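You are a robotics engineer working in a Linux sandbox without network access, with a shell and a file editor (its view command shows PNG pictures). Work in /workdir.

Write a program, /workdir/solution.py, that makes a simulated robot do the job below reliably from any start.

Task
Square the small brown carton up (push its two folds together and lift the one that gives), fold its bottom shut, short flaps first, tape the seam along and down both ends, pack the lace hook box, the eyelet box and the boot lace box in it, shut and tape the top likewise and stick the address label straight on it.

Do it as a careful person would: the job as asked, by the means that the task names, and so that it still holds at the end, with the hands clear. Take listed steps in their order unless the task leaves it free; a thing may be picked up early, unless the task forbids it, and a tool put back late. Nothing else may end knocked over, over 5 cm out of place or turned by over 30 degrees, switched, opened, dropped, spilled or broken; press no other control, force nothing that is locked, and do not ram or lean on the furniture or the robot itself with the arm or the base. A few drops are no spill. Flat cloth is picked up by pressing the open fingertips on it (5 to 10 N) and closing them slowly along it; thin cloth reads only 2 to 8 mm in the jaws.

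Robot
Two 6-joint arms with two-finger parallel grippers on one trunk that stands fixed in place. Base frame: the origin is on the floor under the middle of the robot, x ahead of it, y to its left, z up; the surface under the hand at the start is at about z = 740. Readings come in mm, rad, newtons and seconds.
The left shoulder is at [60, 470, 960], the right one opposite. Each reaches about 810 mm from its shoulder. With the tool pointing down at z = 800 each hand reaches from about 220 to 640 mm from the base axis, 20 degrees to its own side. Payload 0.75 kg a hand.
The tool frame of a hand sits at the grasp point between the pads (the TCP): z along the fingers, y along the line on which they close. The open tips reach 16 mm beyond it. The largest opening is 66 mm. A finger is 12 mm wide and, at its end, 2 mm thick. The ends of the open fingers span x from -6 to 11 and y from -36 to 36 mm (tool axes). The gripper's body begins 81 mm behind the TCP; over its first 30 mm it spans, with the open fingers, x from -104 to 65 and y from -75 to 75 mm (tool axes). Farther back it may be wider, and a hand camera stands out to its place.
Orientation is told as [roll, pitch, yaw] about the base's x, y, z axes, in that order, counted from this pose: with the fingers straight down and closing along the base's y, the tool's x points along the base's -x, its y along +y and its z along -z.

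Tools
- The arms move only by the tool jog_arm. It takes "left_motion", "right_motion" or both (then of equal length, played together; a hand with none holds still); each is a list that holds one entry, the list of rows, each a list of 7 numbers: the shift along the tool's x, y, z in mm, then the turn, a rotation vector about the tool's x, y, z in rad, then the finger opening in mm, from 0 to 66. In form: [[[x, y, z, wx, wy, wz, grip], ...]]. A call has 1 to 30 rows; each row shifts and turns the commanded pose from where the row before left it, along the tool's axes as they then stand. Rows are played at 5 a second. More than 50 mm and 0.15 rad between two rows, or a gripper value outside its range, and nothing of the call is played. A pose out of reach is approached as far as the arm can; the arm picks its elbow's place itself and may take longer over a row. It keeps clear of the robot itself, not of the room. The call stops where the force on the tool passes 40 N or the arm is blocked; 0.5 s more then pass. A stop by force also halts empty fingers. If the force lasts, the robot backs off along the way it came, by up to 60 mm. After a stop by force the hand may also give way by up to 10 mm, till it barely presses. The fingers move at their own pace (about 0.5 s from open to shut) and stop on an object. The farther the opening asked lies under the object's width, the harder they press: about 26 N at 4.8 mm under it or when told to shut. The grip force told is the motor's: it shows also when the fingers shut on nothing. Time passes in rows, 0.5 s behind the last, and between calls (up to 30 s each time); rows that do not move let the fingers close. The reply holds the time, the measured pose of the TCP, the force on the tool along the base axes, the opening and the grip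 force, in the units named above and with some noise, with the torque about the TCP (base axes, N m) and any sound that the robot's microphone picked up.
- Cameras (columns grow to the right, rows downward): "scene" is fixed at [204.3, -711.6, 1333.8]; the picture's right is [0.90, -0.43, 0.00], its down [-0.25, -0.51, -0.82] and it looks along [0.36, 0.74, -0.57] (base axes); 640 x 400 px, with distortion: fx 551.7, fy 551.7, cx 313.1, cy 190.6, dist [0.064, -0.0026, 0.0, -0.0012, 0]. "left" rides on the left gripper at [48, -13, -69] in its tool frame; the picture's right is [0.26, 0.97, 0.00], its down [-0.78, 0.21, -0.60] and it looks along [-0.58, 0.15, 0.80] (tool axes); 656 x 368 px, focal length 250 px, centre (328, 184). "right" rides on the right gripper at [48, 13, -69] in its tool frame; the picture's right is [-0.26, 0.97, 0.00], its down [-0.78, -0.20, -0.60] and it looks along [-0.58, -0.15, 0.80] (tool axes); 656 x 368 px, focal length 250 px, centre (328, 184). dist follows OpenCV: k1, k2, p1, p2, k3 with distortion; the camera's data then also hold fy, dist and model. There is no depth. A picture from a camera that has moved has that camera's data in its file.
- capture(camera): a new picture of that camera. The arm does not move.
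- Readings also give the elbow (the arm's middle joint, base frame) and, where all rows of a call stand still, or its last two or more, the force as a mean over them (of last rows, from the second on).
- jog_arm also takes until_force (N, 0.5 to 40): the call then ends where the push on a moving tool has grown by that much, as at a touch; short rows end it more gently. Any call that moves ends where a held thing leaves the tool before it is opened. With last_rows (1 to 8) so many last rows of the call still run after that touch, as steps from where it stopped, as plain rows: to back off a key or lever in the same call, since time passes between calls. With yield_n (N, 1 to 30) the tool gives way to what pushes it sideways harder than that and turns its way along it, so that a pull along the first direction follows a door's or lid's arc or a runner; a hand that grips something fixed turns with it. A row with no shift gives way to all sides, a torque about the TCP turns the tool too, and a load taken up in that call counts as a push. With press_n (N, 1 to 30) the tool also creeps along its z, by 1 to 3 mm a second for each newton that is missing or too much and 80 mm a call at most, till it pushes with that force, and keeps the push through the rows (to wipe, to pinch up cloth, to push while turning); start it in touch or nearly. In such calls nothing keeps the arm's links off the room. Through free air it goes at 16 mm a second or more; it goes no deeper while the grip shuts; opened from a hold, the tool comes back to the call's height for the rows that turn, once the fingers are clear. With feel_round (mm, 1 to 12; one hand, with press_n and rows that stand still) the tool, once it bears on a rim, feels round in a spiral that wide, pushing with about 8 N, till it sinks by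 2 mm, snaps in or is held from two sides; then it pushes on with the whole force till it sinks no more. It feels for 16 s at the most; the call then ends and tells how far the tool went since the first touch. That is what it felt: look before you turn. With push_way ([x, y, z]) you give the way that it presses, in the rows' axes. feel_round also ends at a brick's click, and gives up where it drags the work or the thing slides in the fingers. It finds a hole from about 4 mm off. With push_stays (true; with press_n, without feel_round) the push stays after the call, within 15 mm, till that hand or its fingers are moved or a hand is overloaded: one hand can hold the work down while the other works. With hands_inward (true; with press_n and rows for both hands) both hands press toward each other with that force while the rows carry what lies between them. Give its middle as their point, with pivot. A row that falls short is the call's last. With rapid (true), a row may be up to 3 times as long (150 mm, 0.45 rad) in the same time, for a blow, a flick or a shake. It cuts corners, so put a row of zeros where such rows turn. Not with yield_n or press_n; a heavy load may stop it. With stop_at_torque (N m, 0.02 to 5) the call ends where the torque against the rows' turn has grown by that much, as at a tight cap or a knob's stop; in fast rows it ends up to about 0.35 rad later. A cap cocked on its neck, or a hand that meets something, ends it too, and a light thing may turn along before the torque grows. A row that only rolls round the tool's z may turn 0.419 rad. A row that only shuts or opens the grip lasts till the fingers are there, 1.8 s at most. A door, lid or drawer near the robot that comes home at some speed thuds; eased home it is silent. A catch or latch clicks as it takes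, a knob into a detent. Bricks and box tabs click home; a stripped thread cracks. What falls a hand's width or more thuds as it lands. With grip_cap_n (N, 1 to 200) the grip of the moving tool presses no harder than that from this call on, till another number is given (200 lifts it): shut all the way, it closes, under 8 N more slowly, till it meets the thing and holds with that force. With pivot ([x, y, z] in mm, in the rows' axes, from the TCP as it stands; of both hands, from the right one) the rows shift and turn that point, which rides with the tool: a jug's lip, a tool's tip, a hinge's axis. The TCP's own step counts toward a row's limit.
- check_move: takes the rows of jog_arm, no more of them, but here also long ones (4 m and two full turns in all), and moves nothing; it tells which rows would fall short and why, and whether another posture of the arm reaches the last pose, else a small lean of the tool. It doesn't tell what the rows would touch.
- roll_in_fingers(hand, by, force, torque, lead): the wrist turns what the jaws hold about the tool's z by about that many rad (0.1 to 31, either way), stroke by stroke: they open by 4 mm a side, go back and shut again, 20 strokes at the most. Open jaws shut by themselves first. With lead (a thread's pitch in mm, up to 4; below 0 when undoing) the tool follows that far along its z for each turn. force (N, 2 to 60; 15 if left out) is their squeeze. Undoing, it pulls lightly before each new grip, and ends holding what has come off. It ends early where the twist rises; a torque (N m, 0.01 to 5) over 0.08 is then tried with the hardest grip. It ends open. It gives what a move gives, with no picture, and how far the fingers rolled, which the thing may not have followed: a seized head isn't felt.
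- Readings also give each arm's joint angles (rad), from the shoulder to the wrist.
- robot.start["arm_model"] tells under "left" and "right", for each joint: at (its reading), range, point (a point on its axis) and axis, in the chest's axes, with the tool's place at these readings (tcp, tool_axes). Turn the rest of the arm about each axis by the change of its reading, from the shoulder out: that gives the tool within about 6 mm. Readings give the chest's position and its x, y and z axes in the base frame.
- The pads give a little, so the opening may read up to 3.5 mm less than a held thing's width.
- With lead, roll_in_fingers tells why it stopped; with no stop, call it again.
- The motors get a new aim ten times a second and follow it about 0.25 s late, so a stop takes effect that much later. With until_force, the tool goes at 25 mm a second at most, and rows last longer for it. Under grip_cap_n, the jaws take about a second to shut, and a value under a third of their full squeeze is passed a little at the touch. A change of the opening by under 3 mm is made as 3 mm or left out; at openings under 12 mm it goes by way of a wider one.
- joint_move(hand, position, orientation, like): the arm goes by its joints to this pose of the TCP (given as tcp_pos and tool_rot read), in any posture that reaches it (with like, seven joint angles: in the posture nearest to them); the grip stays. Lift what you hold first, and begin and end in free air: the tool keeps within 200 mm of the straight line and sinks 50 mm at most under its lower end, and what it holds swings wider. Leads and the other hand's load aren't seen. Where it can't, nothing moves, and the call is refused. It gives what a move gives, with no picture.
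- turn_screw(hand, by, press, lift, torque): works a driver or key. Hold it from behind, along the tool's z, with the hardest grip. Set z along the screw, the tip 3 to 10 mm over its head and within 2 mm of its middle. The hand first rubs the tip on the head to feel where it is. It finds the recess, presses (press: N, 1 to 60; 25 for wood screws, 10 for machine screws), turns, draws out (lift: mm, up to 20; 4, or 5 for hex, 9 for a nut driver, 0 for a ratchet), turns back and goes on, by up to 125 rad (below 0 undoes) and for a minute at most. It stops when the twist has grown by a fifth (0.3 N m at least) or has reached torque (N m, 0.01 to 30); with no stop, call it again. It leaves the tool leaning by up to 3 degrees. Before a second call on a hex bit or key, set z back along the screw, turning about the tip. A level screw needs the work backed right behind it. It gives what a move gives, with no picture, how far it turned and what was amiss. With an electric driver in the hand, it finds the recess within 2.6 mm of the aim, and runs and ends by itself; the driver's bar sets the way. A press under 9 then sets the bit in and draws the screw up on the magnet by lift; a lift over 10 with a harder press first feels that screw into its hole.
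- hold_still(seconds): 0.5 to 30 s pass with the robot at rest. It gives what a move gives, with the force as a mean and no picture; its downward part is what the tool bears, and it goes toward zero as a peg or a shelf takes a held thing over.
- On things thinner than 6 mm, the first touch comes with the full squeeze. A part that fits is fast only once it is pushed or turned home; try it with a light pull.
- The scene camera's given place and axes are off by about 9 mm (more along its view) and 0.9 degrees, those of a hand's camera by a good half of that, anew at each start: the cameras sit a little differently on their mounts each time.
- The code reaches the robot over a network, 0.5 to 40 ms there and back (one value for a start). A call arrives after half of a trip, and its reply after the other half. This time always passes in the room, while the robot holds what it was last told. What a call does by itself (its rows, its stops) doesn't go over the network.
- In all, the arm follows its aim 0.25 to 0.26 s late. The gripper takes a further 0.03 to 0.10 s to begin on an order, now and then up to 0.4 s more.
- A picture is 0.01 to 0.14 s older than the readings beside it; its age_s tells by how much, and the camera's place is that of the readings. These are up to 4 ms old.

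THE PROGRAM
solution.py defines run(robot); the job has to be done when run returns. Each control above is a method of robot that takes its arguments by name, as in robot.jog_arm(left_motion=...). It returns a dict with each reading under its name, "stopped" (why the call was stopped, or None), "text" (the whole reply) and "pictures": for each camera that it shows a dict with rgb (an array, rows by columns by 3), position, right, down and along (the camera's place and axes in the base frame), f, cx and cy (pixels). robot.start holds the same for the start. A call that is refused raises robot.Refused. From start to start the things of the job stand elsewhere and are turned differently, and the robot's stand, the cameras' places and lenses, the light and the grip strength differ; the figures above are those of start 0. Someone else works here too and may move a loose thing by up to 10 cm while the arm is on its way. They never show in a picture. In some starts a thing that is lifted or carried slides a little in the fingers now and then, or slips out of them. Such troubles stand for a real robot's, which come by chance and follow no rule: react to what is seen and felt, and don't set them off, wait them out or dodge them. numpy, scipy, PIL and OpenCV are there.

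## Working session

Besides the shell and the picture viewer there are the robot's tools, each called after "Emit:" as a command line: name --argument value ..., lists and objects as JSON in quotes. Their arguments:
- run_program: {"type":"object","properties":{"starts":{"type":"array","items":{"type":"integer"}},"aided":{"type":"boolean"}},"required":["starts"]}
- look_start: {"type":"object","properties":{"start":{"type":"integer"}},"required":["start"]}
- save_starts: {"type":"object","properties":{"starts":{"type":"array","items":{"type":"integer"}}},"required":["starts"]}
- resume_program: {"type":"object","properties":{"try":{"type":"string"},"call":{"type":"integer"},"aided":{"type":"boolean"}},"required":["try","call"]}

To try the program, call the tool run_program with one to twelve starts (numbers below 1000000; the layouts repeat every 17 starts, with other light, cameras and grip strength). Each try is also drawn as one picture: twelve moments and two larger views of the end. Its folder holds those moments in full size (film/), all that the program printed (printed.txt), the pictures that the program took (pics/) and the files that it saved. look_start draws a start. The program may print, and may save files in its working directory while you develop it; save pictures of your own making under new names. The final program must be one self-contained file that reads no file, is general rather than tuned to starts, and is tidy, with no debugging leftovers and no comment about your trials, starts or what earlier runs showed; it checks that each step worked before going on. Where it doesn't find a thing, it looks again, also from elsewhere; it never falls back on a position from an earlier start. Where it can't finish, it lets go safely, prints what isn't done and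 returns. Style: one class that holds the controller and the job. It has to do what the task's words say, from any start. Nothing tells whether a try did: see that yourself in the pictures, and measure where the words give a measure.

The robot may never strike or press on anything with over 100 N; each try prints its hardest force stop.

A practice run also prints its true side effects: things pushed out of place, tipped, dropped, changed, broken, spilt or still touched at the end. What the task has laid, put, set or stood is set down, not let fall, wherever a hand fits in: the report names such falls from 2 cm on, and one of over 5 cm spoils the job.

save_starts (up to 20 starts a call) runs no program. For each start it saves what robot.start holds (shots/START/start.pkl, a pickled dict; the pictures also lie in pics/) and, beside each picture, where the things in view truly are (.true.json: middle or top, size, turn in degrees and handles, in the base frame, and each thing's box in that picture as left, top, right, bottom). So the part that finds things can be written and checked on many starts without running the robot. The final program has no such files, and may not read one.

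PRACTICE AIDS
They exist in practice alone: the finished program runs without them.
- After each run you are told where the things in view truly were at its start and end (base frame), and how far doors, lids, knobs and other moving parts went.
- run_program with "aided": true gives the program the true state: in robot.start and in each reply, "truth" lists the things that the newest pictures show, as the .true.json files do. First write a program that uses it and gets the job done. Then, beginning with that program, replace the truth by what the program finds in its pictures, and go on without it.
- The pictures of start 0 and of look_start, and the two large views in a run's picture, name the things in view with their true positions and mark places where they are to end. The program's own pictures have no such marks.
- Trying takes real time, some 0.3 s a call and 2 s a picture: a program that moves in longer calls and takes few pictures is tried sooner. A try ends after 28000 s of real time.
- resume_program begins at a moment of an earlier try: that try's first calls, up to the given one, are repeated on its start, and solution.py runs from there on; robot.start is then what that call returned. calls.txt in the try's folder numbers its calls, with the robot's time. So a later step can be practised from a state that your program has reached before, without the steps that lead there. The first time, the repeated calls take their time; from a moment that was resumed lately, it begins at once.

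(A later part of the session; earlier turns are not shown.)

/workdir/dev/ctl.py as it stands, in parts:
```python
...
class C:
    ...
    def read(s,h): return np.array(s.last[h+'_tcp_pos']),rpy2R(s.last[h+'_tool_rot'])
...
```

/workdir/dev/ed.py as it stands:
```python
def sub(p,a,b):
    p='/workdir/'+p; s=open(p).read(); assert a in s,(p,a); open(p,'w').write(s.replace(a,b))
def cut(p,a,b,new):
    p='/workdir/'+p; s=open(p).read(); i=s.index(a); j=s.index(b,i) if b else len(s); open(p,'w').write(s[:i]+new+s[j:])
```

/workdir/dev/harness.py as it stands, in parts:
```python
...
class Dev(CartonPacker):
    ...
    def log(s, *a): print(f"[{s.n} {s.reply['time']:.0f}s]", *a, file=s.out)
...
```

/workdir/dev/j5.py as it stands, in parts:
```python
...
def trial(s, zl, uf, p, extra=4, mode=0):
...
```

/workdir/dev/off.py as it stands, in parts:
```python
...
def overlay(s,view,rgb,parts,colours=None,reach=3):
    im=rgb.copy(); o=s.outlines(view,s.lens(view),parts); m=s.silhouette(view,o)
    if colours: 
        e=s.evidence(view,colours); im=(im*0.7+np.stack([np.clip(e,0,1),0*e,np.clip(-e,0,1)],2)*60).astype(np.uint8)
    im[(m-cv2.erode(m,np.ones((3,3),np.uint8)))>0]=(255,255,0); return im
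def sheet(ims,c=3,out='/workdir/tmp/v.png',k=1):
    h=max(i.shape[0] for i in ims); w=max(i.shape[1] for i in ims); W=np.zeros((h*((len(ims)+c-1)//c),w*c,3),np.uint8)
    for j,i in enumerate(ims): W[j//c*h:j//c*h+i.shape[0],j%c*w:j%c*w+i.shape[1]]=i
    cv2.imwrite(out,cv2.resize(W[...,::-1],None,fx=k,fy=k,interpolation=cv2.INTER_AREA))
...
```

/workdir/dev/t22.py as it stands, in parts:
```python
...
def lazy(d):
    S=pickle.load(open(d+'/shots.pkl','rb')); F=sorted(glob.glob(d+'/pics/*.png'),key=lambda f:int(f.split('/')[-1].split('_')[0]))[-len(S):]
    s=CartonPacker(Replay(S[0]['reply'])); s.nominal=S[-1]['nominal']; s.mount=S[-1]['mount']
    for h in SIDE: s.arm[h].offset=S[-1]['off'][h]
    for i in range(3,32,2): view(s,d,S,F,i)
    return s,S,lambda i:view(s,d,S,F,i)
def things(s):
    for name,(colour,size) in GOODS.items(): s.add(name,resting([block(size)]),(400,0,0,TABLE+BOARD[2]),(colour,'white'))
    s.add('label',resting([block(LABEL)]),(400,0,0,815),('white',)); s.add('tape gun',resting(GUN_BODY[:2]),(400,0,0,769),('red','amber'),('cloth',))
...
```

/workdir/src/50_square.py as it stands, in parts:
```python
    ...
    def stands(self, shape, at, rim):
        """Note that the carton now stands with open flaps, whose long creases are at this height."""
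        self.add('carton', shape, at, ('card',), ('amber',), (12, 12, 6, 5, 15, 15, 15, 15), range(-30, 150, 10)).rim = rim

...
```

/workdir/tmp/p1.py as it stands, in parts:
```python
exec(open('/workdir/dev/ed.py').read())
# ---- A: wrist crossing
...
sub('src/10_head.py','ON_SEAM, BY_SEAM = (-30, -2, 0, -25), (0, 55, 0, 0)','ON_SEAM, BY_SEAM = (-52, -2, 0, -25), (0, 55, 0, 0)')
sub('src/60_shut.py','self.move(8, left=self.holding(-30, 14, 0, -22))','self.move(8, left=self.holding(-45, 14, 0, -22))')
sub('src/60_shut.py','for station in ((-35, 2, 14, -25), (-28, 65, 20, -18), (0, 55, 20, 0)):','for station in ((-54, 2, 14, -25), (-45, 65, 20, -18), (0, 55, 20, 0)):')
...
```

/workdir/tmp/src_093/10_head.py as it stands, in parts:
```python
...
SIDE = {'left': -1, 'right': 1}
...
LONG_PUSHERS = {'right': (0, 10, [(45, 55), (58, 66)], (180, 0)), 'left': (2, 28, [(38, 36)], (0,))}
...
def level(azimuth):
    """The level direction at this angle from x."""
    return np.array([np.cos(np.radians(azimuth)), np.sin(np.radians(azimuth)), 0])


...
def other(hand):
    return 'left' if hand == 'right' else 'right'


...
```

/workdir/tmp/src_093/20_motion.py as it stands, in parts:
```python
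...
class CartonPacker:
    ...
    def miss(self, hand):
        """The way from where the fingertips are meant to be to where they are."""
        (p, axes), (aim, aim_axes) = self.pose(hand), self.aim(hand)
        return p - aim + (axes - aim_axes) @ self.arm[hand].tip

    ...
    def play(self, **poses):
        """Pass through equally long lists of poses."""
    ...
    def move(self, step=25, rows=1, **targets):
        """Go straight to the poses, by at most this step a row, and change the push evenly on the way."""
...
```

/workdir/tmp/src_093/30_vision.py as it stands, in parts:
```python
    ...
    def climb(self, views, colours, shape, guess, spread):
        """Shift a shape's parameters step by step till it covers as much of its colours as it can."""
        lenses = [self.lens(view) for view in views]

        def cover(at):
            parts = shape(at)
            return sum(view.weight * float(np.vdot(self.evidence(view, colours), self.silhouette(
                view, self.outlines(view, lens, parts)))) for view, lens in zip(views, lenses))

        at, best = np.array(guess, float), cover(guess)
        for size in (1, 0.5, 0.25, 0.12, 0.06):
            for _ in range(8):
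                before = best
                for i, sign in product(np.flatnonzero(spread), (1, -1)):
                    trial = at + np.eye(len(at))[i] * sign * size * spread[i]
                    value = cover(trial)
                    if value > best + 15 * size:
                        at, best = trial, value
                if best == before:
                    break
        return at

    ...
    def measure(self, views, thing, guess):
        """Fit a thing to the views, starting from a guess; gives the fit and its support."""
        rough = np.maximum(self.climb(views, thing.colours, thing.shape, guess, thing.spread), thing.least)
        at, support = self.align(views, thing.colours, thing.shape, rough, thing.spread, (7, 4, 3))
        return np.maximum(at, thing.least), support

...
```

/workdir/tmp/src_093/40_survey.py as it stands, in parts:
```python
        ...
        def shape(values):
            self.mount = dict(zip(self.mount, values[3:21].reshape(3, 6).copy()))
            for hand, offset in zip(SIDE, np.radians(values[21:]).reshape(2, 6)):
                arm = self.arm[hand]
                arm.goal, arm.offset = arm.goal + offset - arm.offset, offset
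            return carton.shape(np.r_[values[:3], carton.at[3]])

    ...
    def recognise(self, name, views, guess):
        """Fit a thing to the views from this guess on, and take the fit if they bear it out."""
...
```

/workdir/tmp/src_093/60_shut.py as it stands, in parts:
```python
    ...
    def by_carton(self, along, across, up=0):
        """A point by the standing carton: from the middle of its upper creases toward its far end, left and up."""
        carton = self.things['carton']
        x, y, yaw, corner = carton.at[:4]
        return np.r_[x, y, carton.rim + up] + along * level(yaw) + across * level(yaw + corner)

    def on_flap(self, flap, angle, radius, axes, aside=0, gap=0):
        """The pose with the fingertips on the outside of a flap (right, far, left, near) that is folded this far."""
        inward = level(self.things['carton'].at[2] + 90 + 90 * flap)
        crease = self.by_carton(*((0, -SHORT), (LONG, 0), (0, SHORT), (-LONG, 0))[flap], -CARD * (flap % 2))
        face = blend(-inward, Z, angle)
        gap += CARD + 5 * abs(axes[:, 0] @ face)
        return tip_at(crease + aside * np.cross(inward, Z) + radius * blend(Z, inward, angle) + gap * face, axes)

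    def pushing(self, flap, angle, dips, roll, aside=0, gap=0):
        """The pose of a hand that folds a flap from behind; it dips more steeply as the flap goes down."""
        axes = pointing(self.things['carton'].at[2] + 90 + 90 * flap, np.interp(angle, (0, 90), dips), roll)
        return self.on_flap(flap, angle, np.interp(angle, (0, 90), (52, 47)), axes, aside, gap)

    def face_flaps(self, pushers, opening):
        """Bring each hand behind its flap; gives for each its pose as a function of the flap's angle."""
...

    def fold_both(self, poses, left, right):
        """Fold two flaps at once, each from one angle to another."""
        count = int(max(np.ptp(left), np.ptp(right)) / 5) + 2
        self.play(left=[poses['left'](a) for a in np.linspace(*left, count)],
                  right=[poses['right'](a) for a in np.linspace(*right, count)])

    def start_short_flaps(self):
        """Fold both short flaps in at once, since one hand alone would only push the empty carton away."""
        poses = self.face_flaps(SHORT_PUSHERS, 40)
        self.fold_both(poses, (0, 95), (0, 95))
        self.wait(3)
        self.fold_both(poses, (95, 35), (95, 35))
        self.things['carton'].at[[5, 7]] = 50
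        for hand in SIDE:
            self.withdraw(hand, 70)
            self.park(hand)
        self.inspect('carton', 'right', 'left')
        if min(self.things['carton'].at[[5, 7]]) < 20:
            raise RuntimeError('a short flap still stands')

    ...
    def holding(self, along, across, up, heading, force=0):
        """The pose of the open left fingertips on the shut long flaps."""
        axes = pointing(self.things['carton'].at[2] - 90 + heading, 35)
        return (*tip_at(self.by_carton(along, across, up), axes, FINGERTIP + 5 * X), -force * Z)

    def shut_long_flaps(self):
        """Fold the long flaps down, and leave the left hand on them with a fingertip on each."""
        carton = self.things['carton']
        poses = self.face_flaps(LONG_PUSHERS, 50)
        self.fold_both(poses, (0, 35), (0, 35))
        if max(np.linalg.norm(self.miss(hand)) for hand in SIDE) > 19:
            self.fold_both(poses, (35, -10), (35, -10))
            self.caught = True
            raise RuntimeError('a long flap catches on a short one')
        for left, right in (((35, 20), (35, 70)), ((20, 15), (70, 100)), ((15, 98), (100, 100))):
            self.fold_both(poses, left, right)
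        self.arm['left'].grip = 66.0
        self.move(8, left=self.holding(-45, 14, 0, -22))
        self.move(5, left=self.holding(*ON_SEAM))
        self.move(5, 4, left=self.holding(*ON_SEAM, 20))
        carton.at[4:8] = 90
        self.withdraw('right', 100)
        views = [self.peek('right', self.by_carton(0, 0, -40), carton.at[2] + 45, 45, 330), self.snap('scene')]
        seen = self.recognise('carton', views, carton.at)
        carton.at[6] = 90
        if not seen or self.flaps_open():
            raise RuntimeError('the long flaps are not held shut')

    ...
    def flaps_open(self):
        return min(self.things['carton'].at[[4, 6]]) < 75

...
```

```bash
cd /workdir; python3 - <<'E'
exec(open('/workdir/dev/ed.py').read())
sub('src/30_vision.py','''        """Shift a shape's parameters step by step till it covers as much of its colours as it can."""''','''        """Shift a shape's parameters step by step till it covers as much of its colours as it can; flaps also leap."""''')
sub('src/30_vision.py',"for size in (1, 0.5, 0.25, 0.12, 0.06):","for size in (1, 0.5, 6, 3, 1, 0.5, 0.25, 0.12, 0.06):")
sub('src/30_vision.py',"product(np.flatnonzero(spread), (1, -1)):","product(np.flatnonzero(spread)[4 * (size > 1):], (1, -1)):")
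E
cat > dev/t30.py <<'E'
exec(open('/workdir/dev/t22.py').read().split("if __name__")[0])
def one(d):
    s,S,V=lazy(d); out=[]; st=''; turned=False
    for l in open(d+'/log.txt'):
        if '=====' in l: st=l.split()[-1]
        m=re.search(r'measure carton \[([^]]*)\] from \[([^]]*)\] to \[([^]]*)\].*TRUE \[([^]]*)\] (\S+) tilt \S+ W (\S+) (\{.*\})',l)
        if not m: continue
        g=np.array(m[2].split(),float); old=np.array(m[3].split(),float)
        if len(g)<8: continue
        tr=np.array(m[4].split(),float); up=tr[2]>830; fl=eval(m[7]); k='B' if up else 'T'
        s.stands(upturned_carton if up else upright_carton,g,0); t=s.things['carton']
        at,sup=s.measure([V(int(i)) for i in m[1].split(',')],t,g)
        true=np.array([fl.get(n+k,0) for n in ('back','left','front','right')],float)
        e=lambda a:np.abs(np.minimum(a[[4,6]],90)-np.minimum(true[[0,2]],90)).max()
        if max(e(at),e(old))>14 or np.abs(at-old)[:3].max()>4: out.append(f"{d[-12:]} {st} [{m[1]}] old {old.round()} new {at.round()} {sup:.2f} true {tr[:2]} {true}")
    return out
from multiprocessing import Pool
with Pool(8) as p:
    for o in p.imap(one,sorted(glob.glob('/workdir/runs/093_start*')+glob.glob('/workdir/runs/091_start*'))): print('\n'.join(o)) if o else 0
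E
nproc; time OMP_NUM_THREADS=1 python3 dev/t30.py | sed -E 's/ +/ /g; s/\. / /g'
```

```text
2
091_start119 shift1 [51] old [ 350 -188 95 88 2 90 -17 90.] new [ 350 -188 95 88 2 90 -17 90.] 0.97 true [ 355.6 -186.1] [ 0 93 0 94.]
091_start119 tape2 [113, 114, 115] old [ 375 -174 52 92 90 90 57 90.] new [ 375 -174 52 92 90 90 57 90.] 0.91 true [ 380.2 -171.5] [53 94 53 89.]
091_start123 tape1 [60, 61, 62] old [ 372 -179 35 88 66 90 77 90.] new [ 372 -179 35 88 66 90 77 90.] 0.88 true [ 362.7 -178.4] [90 93 90 94.]
091_start123 tape1 [79, 80, 81] old [ 372 -179 35 88 68 90 77 90.] new [ 372 -179 35 88 69 90 77 90.] 0.84 true [ 362.7 -178.4] [90 93 90 94.]
091_start124 shift1 [48] old [ 352 -183 95 88 -4 90 -15 90.] new [ 352 -183 95 88 -4 90 -15 90.] 0.95 true [ 355.7 -185.8] [-4 93 0 94.]
091_start124 turn [60, 61, 62] old [ 367 -210 26 91 88 90 96 90.] new [ 366 -210 26 91 1 2 2 3.] 0.92 true [ 370.8 -211.8] [0 0 0 0.]
091_start124 turn [63, 64, 65] old [ 411 -198 20 88 5 5 4 -1.] new [ 408 -200 20 86 66 52 36 57.] 0.38 true [470.2 -95.2] [90 91 90 91.]
091_start124 turn [63, 64, 65] old [ 412 -197 20 88 4 5 4 -2.] new [ 398 -203 20 78 54 48 32 71.] 0.40 true [470.2 -95.2] [90 91 90 91.]
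091_start124 turn [66, 67] old [ 380 -173 110 92 -15 -17 -0 15.] new [ 395 -167 101 102 73 62 -15 15.] 0.80 true [470.2 -95.2] [90 91 90 91.]
091_start124 shift2 [68] old [ 397 -158 118 79 1 -2 -23 15.] new [ 408 -180 118 82 35 44 22 15.] 0.83 true [468.1 -89.7] [90 91 90 91.]
091_start124 shift2 [69] old [ 397 -158 125 77 0 2 -23 15.] new [ 392 -180 95 64 14 28 -23 15.] 0.25 true [448.3 -74.4] [90 91 90 91.]
091_start124 shift2 [70, 71, 72] old [ 410 -170 134 79 -0 15 1 8.] new [ 411 -172 132 77 41 49 3 79.] 0.45 true [448.3 -74.4] [90 91 90 91.]
091_start124 shift2 [70, 71, 72] old [ 392 -183 31 77 -16 -7 -6 1.] new [ 386 -198 21 75 52 39 26 68.] 0.32 true [448.3 -74.4] [90 91 90 91.]
091_start124 shift2 [73, 74] old [ 396 -185 32 71 0 2 -23 15.] new [ 394 -183 32 75 0 2 -23 15.] 0.96 true [448.3 -74.4] [90 91 90 91.]
091_start124 shift2 [75] old [ 413 -191 32 89 6 -23 -19 15.] new [ 390 -199 32 82 60 32 -23 15.] 0.67 true [448.3 -74.4] [90 91 90 91.]
091_start124 shift2 [76] old [ 425 -189 35 77 4 -23 -19 15.] new [ 411 -195 35 104 87 -112 -19 15.] 0.69 true [443.7 -68.1] [90 91 90 91.]
091_start124 shift2 [77] old [ 438 -191 38 75 5 -18 -17 15.] new [ 407 -210 38 72 56 23 -19 15.] 0.60 true [406.2 -44.9] [90 91 90 91.]
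091_start124 shift2 [78] old [ 450 -191 42 82 5 -5 -13 15.] new [ 432 -210 42 64 39 24 -17 15.] 0.45 true [395.6 -47.3] [90 91 90 91.]
091_start124 shift2 [79, 80, 81] old [ 402 -219 39 91 8 -2 -39 -22.] new [ 413 -202 39 106 43 45 9 63.] 0.48 true [429.8 -81.2] [90 91 90 91.]
091_start124 shift2 [79, 80, 81] old [ 371 -199 114 95 -8 22 -14 3.] new [ 378 -193 83 92 32 52 -11 48.] 0.15 true [429.8 -81.2] [90 91 90 91.]
091_start124 shift2 [82, 83] old [ 380 -235 -1 81 37 40 -13 15.] new [ 343 -225 -13 72 43 40 -13 15.] 0.81 true [429.8 -81.2] [90 91 90 91.]
091_start124 shift2 [84] old [ 409 -223 35 53 66 70 24 15.] new [ 332 -202 35 102 67 100 -13 15.] 1.00 true [425.7 -95 ] [90 91 90 91.]
091_start124 shift2 [85, 86, 87] old [396 -99 44 90 -8 16 -7 -23.] new [ 363 -143 31 61 47 14 19 8.] 0.28 true [430.1 -14.6] [90 91 90 91.]
091_start124 shift2 [88] old [404 -86 44 95 -9 8 -21 -23.] new [398 -91 43 93 55 44 -7 -23.] 0.66 true [430.1 -14.6] [90 91 90 91.]
091_start124 shift2 [89] old [402 -89 43 82 -8 4 -21 -23.] new [407 -85 43 83 50 41 -21 -23.] 0.67 true [430.1 -14.6] [90 91 90 91.]
091_start124 shift2 [90, 91, 92] old [393 -98 45 89 -17 -10 -4 -16.] new [389 -99 48 86 5 48 70 28.] 0.38 true [430.1 -15.6] [90 91 90 91.]
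091_start124 shift2 [90, 91, 92] old [ 369 -114 91 96 -19 -8 -19 -10.] new [ 362 -118 107 84 31 50 99 51.] 0.34 true [430.1 -15.6] [90 91 90 91.]
091_start124 shift2 [93, 94] old [340 220 70 82 -8 4 -21 -23.] new [340 220 70 82 -8 4 -21 -23.] 0.00 true [430.1 -15.6] [90 91 90 91.]
091_start124 shift2 [95, 96, 97, 98] old [ 382 -110 43 77 -13 4 -0 2.] new [ 382 -110 43 76 -70 4 46 35.] 0.67 true [430.1 -15.6] [90 91 90 91.]
091_start125 turn [73, 74, 75] old [ 343 -201 21 92 93 90 101 90.] new [ 343 -202 22 92 2 2 1 2.] 0.95 true [ 341.7 -200.8] [0 0 0 0.]
091_start125 turn [76, 77, 78] old [ 337 -203 22 88 3 2 1 1.] new [ 338 -205 22 88 90 90 76 83.] 0.77 true [ 333.9 -203.6] [90 90 90 91.]
091_start125 shift2 [79] old [ 343 -202 23 88 2 8 2 1.] new [ 339 -202 23 83 88 -133 91 1.] 0.94 true [ 333.9 -203.6] [90 90 90 91.]
091_start125 shift2 [80, 81, 82] old [ 337 -198 22 88 4 -0 -0 2.] new [ 337 -197 22 88 92 80 85 87.] 0.84 true [ 333.9 -196.6] [90 90 90 91.]
091_start125 shift2 [83] old [ 340 -198 23 87 4 5 -0 2.] new [ 361 -186 23 81 154 -135 88 2.] 0.74 true [ 333.9 -196.6] [90 90 90 91.]
091_start125 shift2 [84, 85, 86] old [ 339 -196 23 88 4 -0 -1 1.] new [ 340 -196 22 88 94 66 87 92.] 0.85 true [ 336.9 -194.6] [90 90 90 91.]
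091_start125 shift2 [87] old [ 344 -196 23 87 4 6 -1 1.] new [ 363 -184 23 82 154 -135 87 1.] 0.74 true [ 336.9 -194.6] [90 90 90 91.]
091_start125 shift2 [88, 89, 90] old [ 341 -190 23 88 4 0 -2 1.] new [ 341 -190 22 88 94 83 91 91.] 0.84 true [ 339.1 -189.2] [90 90 90 91.]
091_start125 shift2 [91] old [ 346 -191 23 82 4 3 -2 1.] new [ 365 -178 23 82 154 135 96 1.] 0.66 true [ 339.1 -189.2] [90 90 90 91.]
091_start125 shift2 [92, 93, 94] old [ 340 -185 23 87 4 -1 -1 4.] new [ 343 -184 22 88 90 82 92 91.] 0.84 true [ 341.1 -183.2] [90 90 90 91.]
091_start126 shift1 [51] old [ 354 -179 93 88 0 102 -15 83.] new [ 353 -179 93 88 -0 102 -15 85.] 0.97 true [ 346.7 -182.7] [ 0 92 0 94.]
091_start127 shift1 [48] old [ 352 -168 95 88 -4 86 -15 84.] new [ 352 -169 95 88 -4 86 -15 84.] 1.00 true [ 357.7 -166 ] [-4 86 0 93.]
091_start129 shift1 [52] old [ 354 -185 98 88 1 90 -16 86.] new [ 354 -185 99 88 1 90 -16 86.] 0.86 true [ 349.4 -184.4] [ 0 92 0 95.]
091_start130 tape2 [110, 111, 112] old [ 365 -182 52 92 90 90 56 90.] new [ 365 -182 52 92 90 90 56 90.] 0.93 true [ 367.4 -181.7] [53 94 53 89.]
091_start130 tape2 [113, 114, 115] old [ 365 -182 52 92 90 90 56 90.] new [ 365 -181 52 92 90 90 56 90.] 0.89 true [ 367.4 -181.7] [53 94 53 89.]
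091_start130 tape2 [132, 133, 134] old [ 365 -182 52 92 90 90 56 90.] new [ 365 -181 52 92 90 90 56 90.] 0.92 true [ 367.4 -181.7] [53 94 53 89.]
091_start130 tape2 [151, 152, 153] old [ 365 -182 52 92 90 90 56 90.] new [ 365 -182 52 92 90 90 56 90.] 0.92 true [ 367.4 -181.7] [53 94 53 89.]
091_start131 tape1 [60, 61, 62] old [ 364 -119 46 87 98 84 58 90.] new [ 364 -119 46 87 54 84 57 90.] 0.92 true [ 358.3 -118.1] [53 94 54 94.]
091_start132 short [52, 53, 54] old [ 350 -156 139 69 -18 0 -14 3.] new [ 350 -156 139 68 -18 12 -14 2.] 0.55 true [ 352.4 -160.4] [-3 0 0 0.]
091_start132 short [55, 56, 57] old [ 353 -162 149 60 -2 2 -1 2.] new [ 353 -163 150 60 -27 2 -1 3.] 0.68 true [ 352.4 -160.4] [-3 0 0 0.]
091_start132 short [58, 59, 60] old [ 364 -124 164 75 20 -1 -32 30.] new [ 321 -152 202 60 -0 -1 -0 1.] 0.90 true [ 321.7 -150.1] [-3 0 0 0.]
091_start132 short [58, 59, 60] old [ 323 -102 71 78 -25 11 24 -6.] new [ 323 -102 70 78 -23 16 104 -12.] 0.37 true [ 321.7 -150.1] [-3 0 0 0.]
091_start134 short [43, 44, 45] old [ 321 -257 102 77 -34 51 -15 32.] new [ 324 -258 105 75 -32 46 -22 30.] 0.21 true [ 339.6 -262 ] [-6 0 0 0.]
093_start136 tape1 [63, 64] old [ 364 -113 34 92 82 78 90 90.] new [ 363 -113 33 93 82 78 90 -6.] 0.79 true [ 367.3 -117.4] [ 0 94 83 112.]
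093_start136 tape1 [66, 67, 68] old [ 365 -123 31 89 97 61 60 80.] new [ 365 -122 31 89 0 71 59 82.] 0.90 true [ 369.1 -120.2] [ 0 94 53 92.]
093_start136 tape1 [71, 72] old [331 -79 28 91 90 90 90 30.] new [331 -79 28 91 -5 90 90 12.] 0.81 true [334 -82.2] [ 0 94 91 117.]
093_start136 tape1 [74, 75, 76] old [333 -87 28 89 90 56 59 82.] new [332 -87 27 89 -2 105 59 82.] 0.93 true [336.6 -85.9] [ 0 94 53 92.]
093_start137 shift1 [51] old [ 364 -186 97 88 -4 90 -15 86.] new [ 364 -186 97 88 -4 90 -15 86.] 0.94 true [ 369.5 -183.9] [-5 92 0 93.]
093_start141 shift1 [48] old [ 350 -157 96 88 -6 90 -16 84.] new [ 350 -157 96 88 -6 90 -16 85.] 0.91 true [ 355.6 -158.7] [-5 95 0 94.]
093_start141 shift2 [63] old [ 378 -209 24 84 -2 -12 5 1.] new [ 388 -209 24 88 1 1 3 1.] 0.95 true [ 393.3 -211 ] [0 0 0 0.]
093_start141 shift2 [64, 65, 66] old [ 367 -169 56 88 -1 2 45 0.] new [ 367 -169 56 88 -1 2 45 0.] 0.75 true [ 373 -175.2] [0 0 0 0.]
093_start141 pack0 [67, 68] old [ 360 -168 53 89 -9 0 37 4.] new [ 360 -168 53 88 -9 1 37 4.] 0.71 true [ 373 -175.2] [0 0 0 0.]
093_start141 pack1 [72, 73] old [ 360 -168 53 89 -8 1 32 5.] new [ 360 -168 53 89 -8 1 32 5.] 0.79 true [ 372 -174.2] [0 0 0 0.]
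093_start141 pack2 [77, 78] old [ 359 -168 53 89 -9 1 27 5.] new [ 359 -168 53 89 -9 1 27 5.] 0.77 true [ 372 -174.2] [0 0 0 0.]
093_start142 tape1 [61, 62, 63] old [ 388 -171 40 90 57 90 77 90.] new [ 388 -171 40 90 83 90 77 90.] 0.80 true [ 384.8 -170 ] [90 95 91 94.]
093_start147 tape1 [63, 64, 65] old [ 408 -157 37 87 78 90 55 90.] new [ 408 -157 37 87 90 87 55 90.] 0.88 true [ 410.4 -156.3] [53 93 53 92.]
093_start147 turn [83, 84, 85] old [ 401 -158 26 92 14 2 2 2.] new [ 401 -159 26 92 21 1 2 2.] 0.89 true [ 405.1 -156.6] [0 0 0 0.]
093_start147 shift2 [86] old [ 400 -157 26 98 0 7 3 2.] new [ 396 -158 26 99 -0 4 3 2.] 0.98 true [ 405.1 -156.6] [0 0 0 0.]
093_start147 tape2 [112, 113] old [ 363 -184 54 89 90 86 74 90.] new [ 363 -183 54 89 90 90 81 90.] 0.85 true [ 367.9 -180.9] [90 91 90 90.]
093_start149 shift1 [54] old [ 351 -188 97 88 -2 90 -16 82.] new [ 351 -188 97 88 -2 90 -16 82.] 0.88 true [ 351.5 -185.4] [ 0 90 0 93.]
093_start151 shift2 [77] old [ 414 -177 25 89 6 6 -1 0.] new [ 405 -180 25 92 5 1 1 0.] 0.97 true [ 395.2 -180.1] [0 0 0 0.]
093_start152 crease2 [86, 87] old [ 386 -209 44 93 1 90 -19 0.] new [ 386 -209 44 93 1 90 -17 0.] 0.83 true [ 383.2 -215.2] [ 0 0 0 89.]
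real	2m24.970s
user	4m42.452s
sys	0m3.303s
```

```bash
cd /workdir; cat > dev/t31.py <<'E'
exec(open('/workdir/dev/t22.py').read().split("if __name__")[0])
d='/workdir/runs/093_start136'; s,S,V=lazy(d); vs=[V(63),V(64)]
g=np.array([394.3,-159.7,39.2,86.3,90,90,90,90]); s.stands(upturned_carton,g,0); t=s.things['carton']
r=s.climb(vs,t.colours,t.shape,g,t.spread); print(r); at,sup=s.measure(vs,t,g); print(at,sup)
tr=np.array([364,-117,33,91,0,90,83,90.])
sheet([overlay(s,v,v.rgb,t.shape(a),t.colours) for a in (at,tr) for v in vs],2)
E
python3 dev/t31.py
```

```text
[ 368.9 -113.3   40.    92.5   80.5   75.    90.    -6.4]
[ 363.2 -112.4   33.1   92.8   81.4   77.3   90.    -5.8] 0.7817955112219451
```

View /workdir/tmp/v.png

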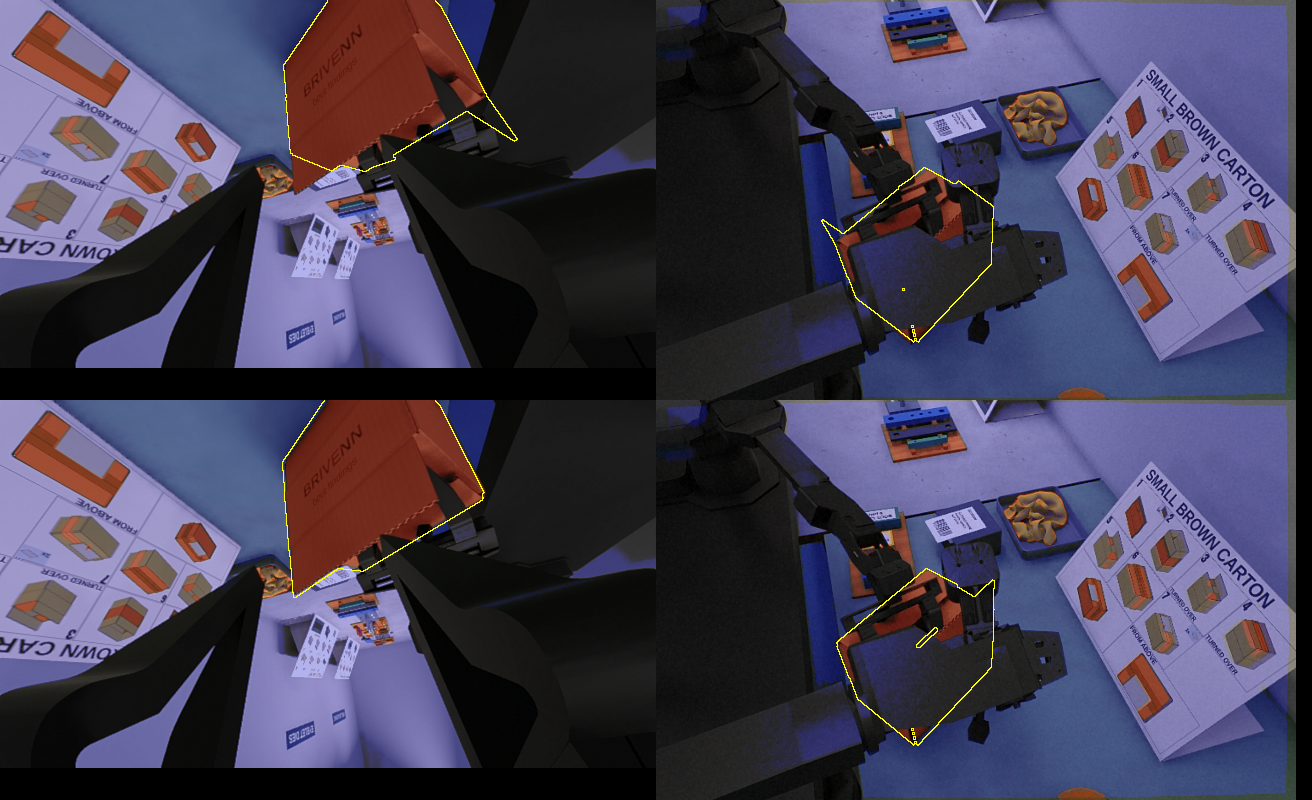

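```bash
cd /workdir; python3 - <<'E'
exec(open('/workdir/dev/ed.py').read())
sub('src/60_shut.py',"np.interp(angle, (0, 90), (52, 47)), axes","np.interp(angle, (0, 90), ((57, 52, 48, 52)[flap], 47)), axes")
cut('src/60_shut.py','    def fold_both(self','    def start_short_flaps','''    def fold_both(self, poses, left, right):
        """Fold two flaps at once, each from one angle to another; one that is right down is also pressed on."""
        count = int(max(np.ptp(left), np.ptp(right)) / 5) + 2
        self.play(**{hand: [(*poses[hand](a), -np.interp(a, (98, 100), (0, 7)) * Z) for a in np.linspace(*span, count)]
                     for hand, span in (('left', left), ('right', right))})

''')
cut('src/60_shut.py','''        carton = self.things['carton']
        poses = self.face_flaps(LONG_PUSHERS, 50)''','''        self.arm['left'].grip = 66.0
        self.move(8, left=self.holding(-45''','''        carton = self.things['carton']
        poses = self.face_flaps(LONG_PUSHERS, 50)
        lead = 'left' if carton.at[6] > 30 > carton.at[4] else 'right'
        first = 35 if max(carton.at[[4, 6]]) < 30 else 10
        self.fold_both(poses, (0, first), (0, first))
        if max(np.linalg.norm(self.miss(hand)) for hand in SIDE) > 19:
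            self.fold_both(poses, (first, -10), (first, -10))
            self.caught = True
            raise RuntimeError('a long flap catches on a short one')
        for leading, following in (((first, 70), (first, 20)), ((70, 100), (20, 15)), ((100, 100), (15, 98))):
            self.fold_both(poses, **{lead: leading, other(lead): following})
''')
sub('src/60_shut.py','''        seen = self.recognise('carton', views, carton.at)
        carton.at[6] = 90
        if not seen or self.flaps_open():''','''        before = self.by_carton(0, 0)
        seen = self.recognise('carton', views, carton.at)
        carton.at[5:8] = 90
        if not seen or self.flaps_open() or abs((self.by_carton(0, 0) - before) @ level(carton.at[2] + 90)) > 28:''')
sub('src/30_vision.py',"""                    value = cover(trial)
""","""                    trial[4:] = np.clip(trial[4:], -25, 90)
                    value = cover(trial)
""")
E
grep -n "climb\|\.measure(" src/*.py; for r in 137 151 147 146; do echo "== $r"; grep -B7 -A1 TROUBLE runs/093_start$r/log.txt | grep -v settle | sed -E 's/ +/ /g; s/\. / /g' | cut -c1-260; done
```

```text
src/30_vision.py:147:    def climb(self, views, colours, shape, guess, spread):
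src/30_vision.py:197:        rough = np.maximum(self.climb(views, thing.colours, thing.shape, guess, thing.spread), thing.least)
src/40_survey.py:56:        at, support = self.measure(views, thing, guess)
src/40_survey.py:115:            before, after = (self.measure([view], carton, carton.at)[0] for view in (views[0], views[-1]))
src/40_survey.py:125:        board.at = self.measure(left, board, np.r_[self.things['eyelet box'].at[:3], TABLE])[0]
src/70_pack.py:102:        if self.share(views, thing.colours, thing.shape(self.measure(views, thing, thing.at)[0])) < 0.4:
== 137
[308 708s] .roll_on_wall:1489 L tip[337 -130.2 917.4] m[-3.9 -1 2.3] F[-3 3 21] R tip[272.1 -203.9 910.7] m[-3.4 4.8 -2.5] F[-3 -0 2] w24.2 g33.0 ROLLER[-115.5 32.9 -32.6] turned[7.7 -0.7 -8.4] axle[-9 -7] TRUE [ 369.4 -167.6 861 ] -142.0 tilt 90 W 87.2 {'left
[309 709s] .roll_on_wall:1489 L tip[337 -130.2 917.4] m[-3.9 -1 2.3] F[-2 4 22] R tip[274.5 -201.8 916.2] m[-3.1 5.5 -0.2] F[-3 -3 5] w24.5 g32.9 ROLLER[-116.8 34.3 -29.3] turned[10.2 -1.7 -8.6] axle[-12.1 -8.9] TRUE [ 373.4 -165.8 861 ] -141.0 tilt 90 W 87.2 
[310 710s] .roll_on_wall:1489 L tip[337.1 -130.1 917.4] m[-3.7 -0.9 2.3] F[-2 4 23] R tip[259.9 -224.4 888.5] m[0.5 -5 -4 ] F[-1 -3 -14] w23.6 g32.9 ROLLER[-138.1 25.7 -49.3] turned[9.7 -0.8 -7.4] axle[-12 -5] 
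[311 712s] .roll_on_wall:1489 L tip[337 -130.2 917.4] m[-3.8 -1 2.3] F[-2 2 22] R tip[252 -215.4 884.9] m[-1 -7.3 -7.6] F[-1 -7 -10] w23.6 g33.2 ROLLER[-136.2 39.5 -50.1] turned[8.9 -0.1 -6.4] axle[-11.2 -5 ] 
[312 713s] .roll_on_wall:1489 L tip[337 -130.2 917.4] m[-3.8 -1 2.3] F[-2 4 21] R tip[269.8 -203.9 909.2] m[0 -7 -5.1] F[-2 3 4] w23.6 g33.4 ROLLER[-116.3 35.4 -30.8] turned[8.5 -0.3 -7.7] axle[-10 -5] 
[313 714s] .roll_on_wall:1489 L tip[337 -130.2 917.4] m[-3.8 -1 2.3] F[-2 3 22] R tip[244.8 -215.1 880.4] m[-8.2 -7 -12.1] F[ 1 -4 -14] w23.2 g33.0 ROLLER[-140.5 44.7 -53.6] turned[8.1 0.2 -6.1] axle[-10.2 -5 ] 
[314 716s] .roll_on_wall:1489 L tip[337 -130.2 917.4] m[-3.8 -1 2.3] F[-3 2 22] R tip[256.9 -237.9 884.5] m[-8.9 -7.3 -8 ] F[-4 1 -7] w23.2 g32.9 ROLLER[-141.5 16.9 -48.7] turned[8 0 -5.8] axle[-10.3 -5 ] 
[314 716s] TROUBLE tape1 the right arm cannot reach its place @shut_and_tape>finish_tape>touch_wall>roll_on_wall>press_on
[316 722s] !! jog_arm ["right hand out of reach, approached as far as the arm can: row 20 (row 20: the arm can't take that pose from this posture; short by 15.0 mm and 0.017 rad)", 'heard: snap'] [-2.1 2.8 22.9] [1.3 2.5 5.8]
== 151
[321 735s] .finish_tape:1541 L tip[346.3 -138.3 918.3] m[-3.1 1.1 3.2] F[-0 0 24] ROLLER[-76.1 3.2 24.4] turned[0 1.4 -0.3] axle[-0.7 0 ] 
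[322 737s] .round_near_edge:1522 L tip[346.1 -138.3 918.2] m[-3.3 1 3.1] F[1 -0 24] R tip[291.9 -246.5 940.8] m[21.1 3.9 12.3] F[4 -1 2] w21.7 g31.8 ROLLER[-102.1 3.7 20.1] turned[0.1 1.1 -0.6] axle[-0.7 0.9] 
[323 739s] .round_near_edge:1524 L tip[346.1 -138.3 918.2] m[-3.4 1 3.1] F[-1 0 25] R tip[301.6 -245.8 931.2] m[30.8 4.6 22.7] F[5 -0 8] w21.7 g32.4 ROLLER[-93.3 -1.4 10.5] turned[-0.4 1.1 -0.4] axle[-0.7 2 ] 
[324 740s] .round_near_edge:1527 L tip[346.1 -138.2 918.1] m[-3.4 1.2 3 ] F[-0 1 23] R tip[293 -247.8 939.5] m[22.2 2.6 13 ] F[-7 1 -14] w21.7 g32.3 ROLLER[-101.9 2.3 19.1] turned[-0.2 1.2 -0.5] axle[-0.7 0.9] TRUE [ 365.2 -186.3 861 ] -146.0 tilt 90 W 87.2 {'
[325 741s] .round_near_edge:1522 L tip[346 -138.3 918.1] m[-3.5 1.1 3 ] F[-0 -0 24] R tip[287 -253.6 941.9] m[26.2 3.4 13.4] F[3 -2 -9] w21.7 g32.1 ROLLER[-106.7 7.5 22.3] turned[-0.1 1.9 -0.3] axle[-0 1] 
[326 742s] .round_near_edge:1524 L tip[345.9 -138.3 918.1] m[-3.6 1.1 3 ] F[-0 0 24] R tip[295.4 -251.8 930 ] m[34.5 5.2 21.5] F[-1 -4 9] w21.7 g31.6 ROLLER[-96.6 -1.9 11.5] turned[-0.7 1.3 0.6] axle[0.1 3 ] 
[327 744s] .round_near_edge:1527 L tip[345.9 -138.3 918.1] m[-3.6 1.1 3 ] F[-1 -0 23] R tip[289.2 -257.2 938.9] m[28.4 -0.2 12.4] F[ 0 8 -15] w21.7 g31.8 ROLLER[-107.8 -2.9 16.4] turned[0 1.4 -0.7] axle[-1.3 1 ] TRUE [ 365.2 -185.3 861 ] -146.0 tilt 90 W 87.2 
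[327 744s] TROUBLE tape1 the right arm cannot reach its place @shut_and_tape>finish_tape>round_near_edge>roll>move
[328 751s] !! jog_arm ['heard: snap'] [ 0.2 0 24.1] [ 2.2 -1.5 4.5]
== 147
[279 680s] .fetch_gun:1428 L tip[364.7 -186.7 917.4] m[2 -2.6 2.3] F[0 -2 24] R tip[388.4 -447.8 752.3] m[-1 -0.3 -1.5] F[7 -1 5] 
[283 684s] .fingers:498 L tip[364.8 -186.7 917.4] m[2.1 -2.5 2.3] F[-0 -1 23] R tip[390.7 -447.6 755.2] m[1.3 -0.1 1.4] F[5 -2 0] w21.8 g33.3 
[284 686s] .fetch_gun:1436 L tip[364.8 -186.7 917.5] m[2.1 -2.5 2.4] F[-0 0 23] R tip[594.1 -487.2 833.7] m[0.7 -3 1.7] F[ 4 2 -17] w21.8 g32.8 ROLLER[-35.4 -378.6 -84.3] turned[-0.3 1 0.4] axle[6.4 56.7] 
[284 686s] choose right (72, -45) room 33 [31 24 49 30 84 82.] 0.1s
[284 686s] TROUBLE tape1 there is no free way for the right arm @shut_and_tape>start_tape>prepare>travel>route
[287 706s] .set_down:487 L tip[364.9 -186.6 917.5] m[2.2 -2.5 2.4] F[-1 0 22] R tip[584.5 -486.2 794.6] m[-0.1 -2.1 1.6] F[-1 1 7] w21.8 g33.2 ROLLER[-44.1 -373.6 -122.9] turned[0.7 0.7 0.2] axle[0.2 57.3] TRUE [ 410.4 -153.6 861 ] -145.0 tilt 90 W 87.3 {'left
--
[394 904s] .set_down:492 R tip[588.9 -482.5 774.1] m[0.2 1 2.1] F[-2 1 -20] w22.1 g32.7 ROLLER[-88 -377.9 -148.3] turned[1.1 1.5 -3.6] axle[0 57.3] 
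[395 906s] .fingers:498 R tip[384.4 -444.1 760.1] m[-0.5 0 1.7] F[0 -2 -9] 
[396 907s] .return_gun:1561 R tip[375.9 -443.8 764.7] m[-1 0.1 -2.7] F[ 3 -0 -12] 
[397 908s] .return_gun:1562 R tip[374.4 -444.6 836.8] m[-0.6 -0.7 -3.6] F[ 6 0 -12] 
[405 928s] measure carton [71, 72, 73] from [ 399.7 -160.3 37.6 85.7 90 90 90 90 ] to [ 402.2 -156.6 42.8 86.9 90 90 90 90 ] sup 0.78 sh 0.98 TRUE [ 404.9 -155.2 861 ] -138.0 tilt 90 W 87.7 {'leftB': 93, 'frontB': 90, 'backB': 90, 'rightB': 92}
[406 929s] SAVED /workdir/tmp/ck/929.4_3721_-6033_tape1 call 406
[406 929s] ===== turn
[406 929s] TROUBLE turn there is no free place for the carton @turn_over>free_spot
[407 962s] .fingers:498 R tip[188.8 -602.2 1038.8] m[0 0.4 2.7] F[-1 -1 -0] 
[410 967s] .fingers:498 L tip[377.1 470 1098.1] m[-4 0 -1.6] F[2 0 0] 
[413 973s] .fingers:498 R tip[189.5 -603.6 1034.4] m[0.6 -0.9 -1.7] F[5 -1 6] 
[416 978s] .fingers:498 L tip[380.7 471.7 1097.5] m[-0.4 1.7 -2.2] F[6 1 4] 
[425 999s] measure carton [74, 75, 76] from [ 402.2 -156.6 42.8 86.9 90 90 90 90 ] to [ 402.8 -156.9 42.1 87.6 86.8 90 90 90 ] sup 0.87 sh 0.98 TRUE [ 404.9 -155.2 861 ] -138.0 tilt 90 W 87.7 {'leftB': 93, 'frontB': 90, 'backB': 90, 'rightB': 92}
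[425 999s] ===== turn
[425 999s] TROUBLE turn there is no free place for the carton @turn_over>free_spot
[426 1031s] .fingers:498 R tip[189.6 -603.6 1034.1] m[0.7 -1 -2 ] F[1 -1 -0] 
[429 1036s] .fingers:498 L tip[378.3 470.2 1098.8] m[-2.8 0.2 -0.8] F[3 0 0] 
[432 1042s] .fingers:498 R tip[190.2 -603.9 1033.1] m[1.4 -1.2 -3 ] F[1 -3 3] 
[435 1048s] .fingers:498 L tip[380.3 469.7 1096.7] m[-0.8 -0.3 -3 ] F[7 -1 4] 
[444 1068s] measure carton [77, 78, 79] from [ 402.8 -156.9 42.1 87.6 86.8 90 90 90 ] to [ 402.7 -157.1 42.2 87.8 87.2 90 90 90 ] sup 0.86 sh 0.98 TRUE [ 404.9 -155.2 861 ] -138.0 tilt 90 W 87.7 {'leftB': 93, 'frontB': 90, 'backB': 90, 'rightB': 92}
[444 1068s] ===== turn
[444 1068s] TROUBLE turn there is no free place for the carton @turn_over>free_spot
[445 1100s] .fingers:498 R tip[187.9 -603.1 1033.5] m[-0.9 -0.4 -2.6] F[-0 -1 0] 
== 146
[87 222s] measure carton [31, 32] from [ 386.8 -161 -113.1 2 ] to [ 386.9 -161.8 -112.9 2 ] sup 0.91 sh 0.99 TRUE [ 380 -165 742.] -114.0 tilt 0 W 2.0 {}
[88 224s] .open_carton:1157 L tip[430 -57.6 755 ] m[-1.1 1 1.3] F[-13 15 7] R tip[295.8 -378.5 765.2] m[-0 -1.4 -0 ] F[2 -1 4] TRUE [ 380 -165 742.] -114.0 tilt 0 W 2.0 {}
[90 226s] .open_carton:1159 L tip[430.2 -60.3 741 ] m[-0.2 0.1 -0.7] F[-15 21 17] 
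[91 227s] .open_carton:1160 L tip[432.6 -66.8 741.2] m[5.4 1 1.2] F[-13 18 11] 
[92 229s] !! jog_arm ['stopped in row 5 (right hand): the force on the tool passed its limit at 48 N (the readings are from after the stop); the commanded pose is now the measured one'] [-9.4 8.9 2.7] [-4.8 -3.4 11.9]
[92 229s] .break_open:1112 R tip[292 -377.1 748.9] m[0 0 0] F[-5 -3 12] 
[92 229s] TROUBLE square the move was stopped (stopped in row 5 (right hand): the force on the tool passed its limit at 48 N (the readings are from after the stop); the commanded pose is now the measured one) @square_up>open_carton>break_open>move
[93 231s] .fingers:498 R tip[293.6 -373 751.6] m[1.6 4.1 2.7] F[-0 4 2] w50.8 g0.1 
```

```bash
cd /workdir; cat dev/mall.sh; cat dev/mock.py | head -90; cat dev/t27.py
```

```text
#!/bin/bash
cd /workdir; (python3 dev/t6.py 0 2 4 6 8 10 12 14 16 > tmp/m1.txt &  python3 dev/t6.py 1 3 5 7 9 11 13 15 > tmp/m2.txt; wait); cat tmp/m1.txt tmp/m2.txt | sort -n | cut -c1-${W:-330}
# kinematic stand-in for the robot: follows rows exactly, pictures are not real
import pickle,sys,os,numpy as np,glob
os.makedirs('/workdir/tmp/mock',exist_ok=True); os.chdir('/workdir/tmp/mock')
src=''.join(open(f).read() for f in sorted(glob.glob('/workdir/src/[1-8]*.py'))+['/workdir/dev/harness.py']); open('/workdir/tmp/src.py','w').write(src)
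exec(compile(src,'/workdir/tmp/src.py','exec'),globals())
sys.path.insert(0,'/workdir/dev'); from lay import L
GUN={0:(494,-461,18),1:(461,-486,11),2:(503,-582,-22),3:(447,-604,14),4:(402,-541,23),5:(472,-548,-10),6:(474,-525,-26),7:(470,-480,0),8:(476,-513,5),9:(497,-546,-19),10:(513,-496,-18),11:(448,-430,0),12:(498,-529,0),13:(453,-481,3),14:(441,-512,3),15:(470,-547,-18),16:(452,-581,-11)}
FEED={5:(486,167,-101),7:(540,200,-90),16:(540,200,-90)}
class Robot:
    class Refused(Exception): pass
    def __init__(r,i): r.start=pickle.load(open(f'/workdir/shots/{i}/start.pkl','rb')); r.t=0
class Mock(Dev):
    def __init__(s,i):
        super().__init__(Robot(i)); T=L[i]; s.out=open(f'log{i}.txt','w',buffering=1); s.nominal['scene']=(s.robot.start['pictures']['scene']['position'],None); s.rooms=[]
        c=T['small brown carton']; s.add('carton',lying_carton,(*c['centre'][:2],c['yaw'],2),('card',))
        for n,(col,size) in GOODS.items(): s.add(n,resting([block(size)]),(*T[n]['centre'][:2],wrap(T[n]['yaw']+90,180),749),(col,))
        b=T['goods board']['centre'][:2] if 'goods board' in T else T['eyelet box']['centre'][:2]
        s.add('board',resting([block(BOARD)]),(*b,s.things['eyelet box'].at[2],TABLE),('card',))
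        f=(*T['label feeder']['centre'][:2],T['label feeder']['yaw']) if 'label feeder' in T else FEED[i]; y=f[2]+90
        s.add('label',resting([block(LABEL)]),(*(np.r_[f[:2],0]-25*level(y))[:2],y,815),('white',),bulk=resting([block(LABEL), block(FEEDER, 25) - Z * FEEDER[2]]))
        s.add('tape gun',resting(GUN_BODY[:2]),(*GUN[i],769),('red',),bulk=resting(GUN_BODY))
        for h in SIDE: s.park(h)
    def call(s,control,**k):
        s.n+=1; r=dict(s.reply); r['time']+=0.5+0.2*max([len(v[0]) for a,v in k.items() if a.endswith('motion')]+[0])+k.get('seconds',0)
        for h,a in s.arm.items():
            p,R=forward(h,a.goal); r[h+'_tcp_pos']=p; r[h+'_tool_rot']=Rotation.from_matrix(R@DOWN).as_euler('xyz'); r[h+'_joint angles']=np.insert(a.goal,2,0); r[h+'_width']=a.grip
        s.heard+='rip'+' snap'*any('tipped' in f.f_locals for f,_ in traceback.walk_stack(sys._getframe())); r['right_grasp_force']=5; s.reply=r; return r
    def snap(s,c): return None
    def measure(s,views,thing,guess): return np.array(guess,float),1
    def align(s,v,c,sh,guess,*a): return np.array(guess,float),1
    def share(s,*a): return 1
    def taped(s): return True
    def fingers(s,h,o):
        super().fingers(h,o); f=sys._getframe(1)
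        return o or {'carry_by_flap':3,'fetch_gun':21,'pick':GOODS.get(f.f_locals.get('name'),(0,(0,0)))[1][1]}.get(f.f_code.co_name,0)
    def prepare(s,hand,options,ignore=(),opening=None,enough=12):
        f=sys._getframe(1); f=f.f_back if f.f_code.co_name=='reach_for' else f
        seen=[]; b=s.choose(hand,((seen.append(o) or o) for o in options),ignore,opening,enough)
        if b.room<6: s.rooms.append(f"{f.f_code.co_name}:{hand[0]}{b.room:.0f}({why(s,hand,next((p for c,p in seen if c is getattr(b,'choice',0)),seen[0][1]),ignore,opening)})")
        if b.room==-np.inf: raise RuntimeError('unreachable '+f.f_code.co_name+hand)
        s.travel(hand,b.start,opening); return b.choice
    def play(s,**poses):
        try: super().play(**poses)
        except RuntimeError:
            for h,w in poses.items():
                P=inverse(h,w,np.sign(s.arm[h].goal[4])); s.log(h,np.degrees(s.arm[h].goal),'\n',np.degrees(P).round()[::max(1,len(P)//6)],np.degrees(P[-1]),w[-1][0],np.linalg.norm(w[-1][0]-200*w[-1][1][:,2]-shoulder(h)))
            raise
import pickle,glob,re,sys
exec(open('/workdir/src/10_head.py').read())
np.set_printoptions(precision=2,suppress=True,linewidth=200)
for d in sys.argv[1:]:
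    T=[t for t in pickle.load(open('/workdir/runs/'+d+'/trace.pkl','rb')) if t['h']=='right']
    for a,b in zip(T,T[1:]):
        if b['held'] and b['who']=='sweep':
            q=np.linspace(a['q'],b['q'],20); p,R=forward('right',q); G=R@GUN_GRASP[1].T; k=G[:,2,2].argmin()
            print(d[-3:],b['n'],b['rows'],np.degrees(a['q']).round(),'->',np.degrees(b['q']).round(),'min up',G[k,2],'z',p[:,2].min().round(),p[:,2].max().round())
```

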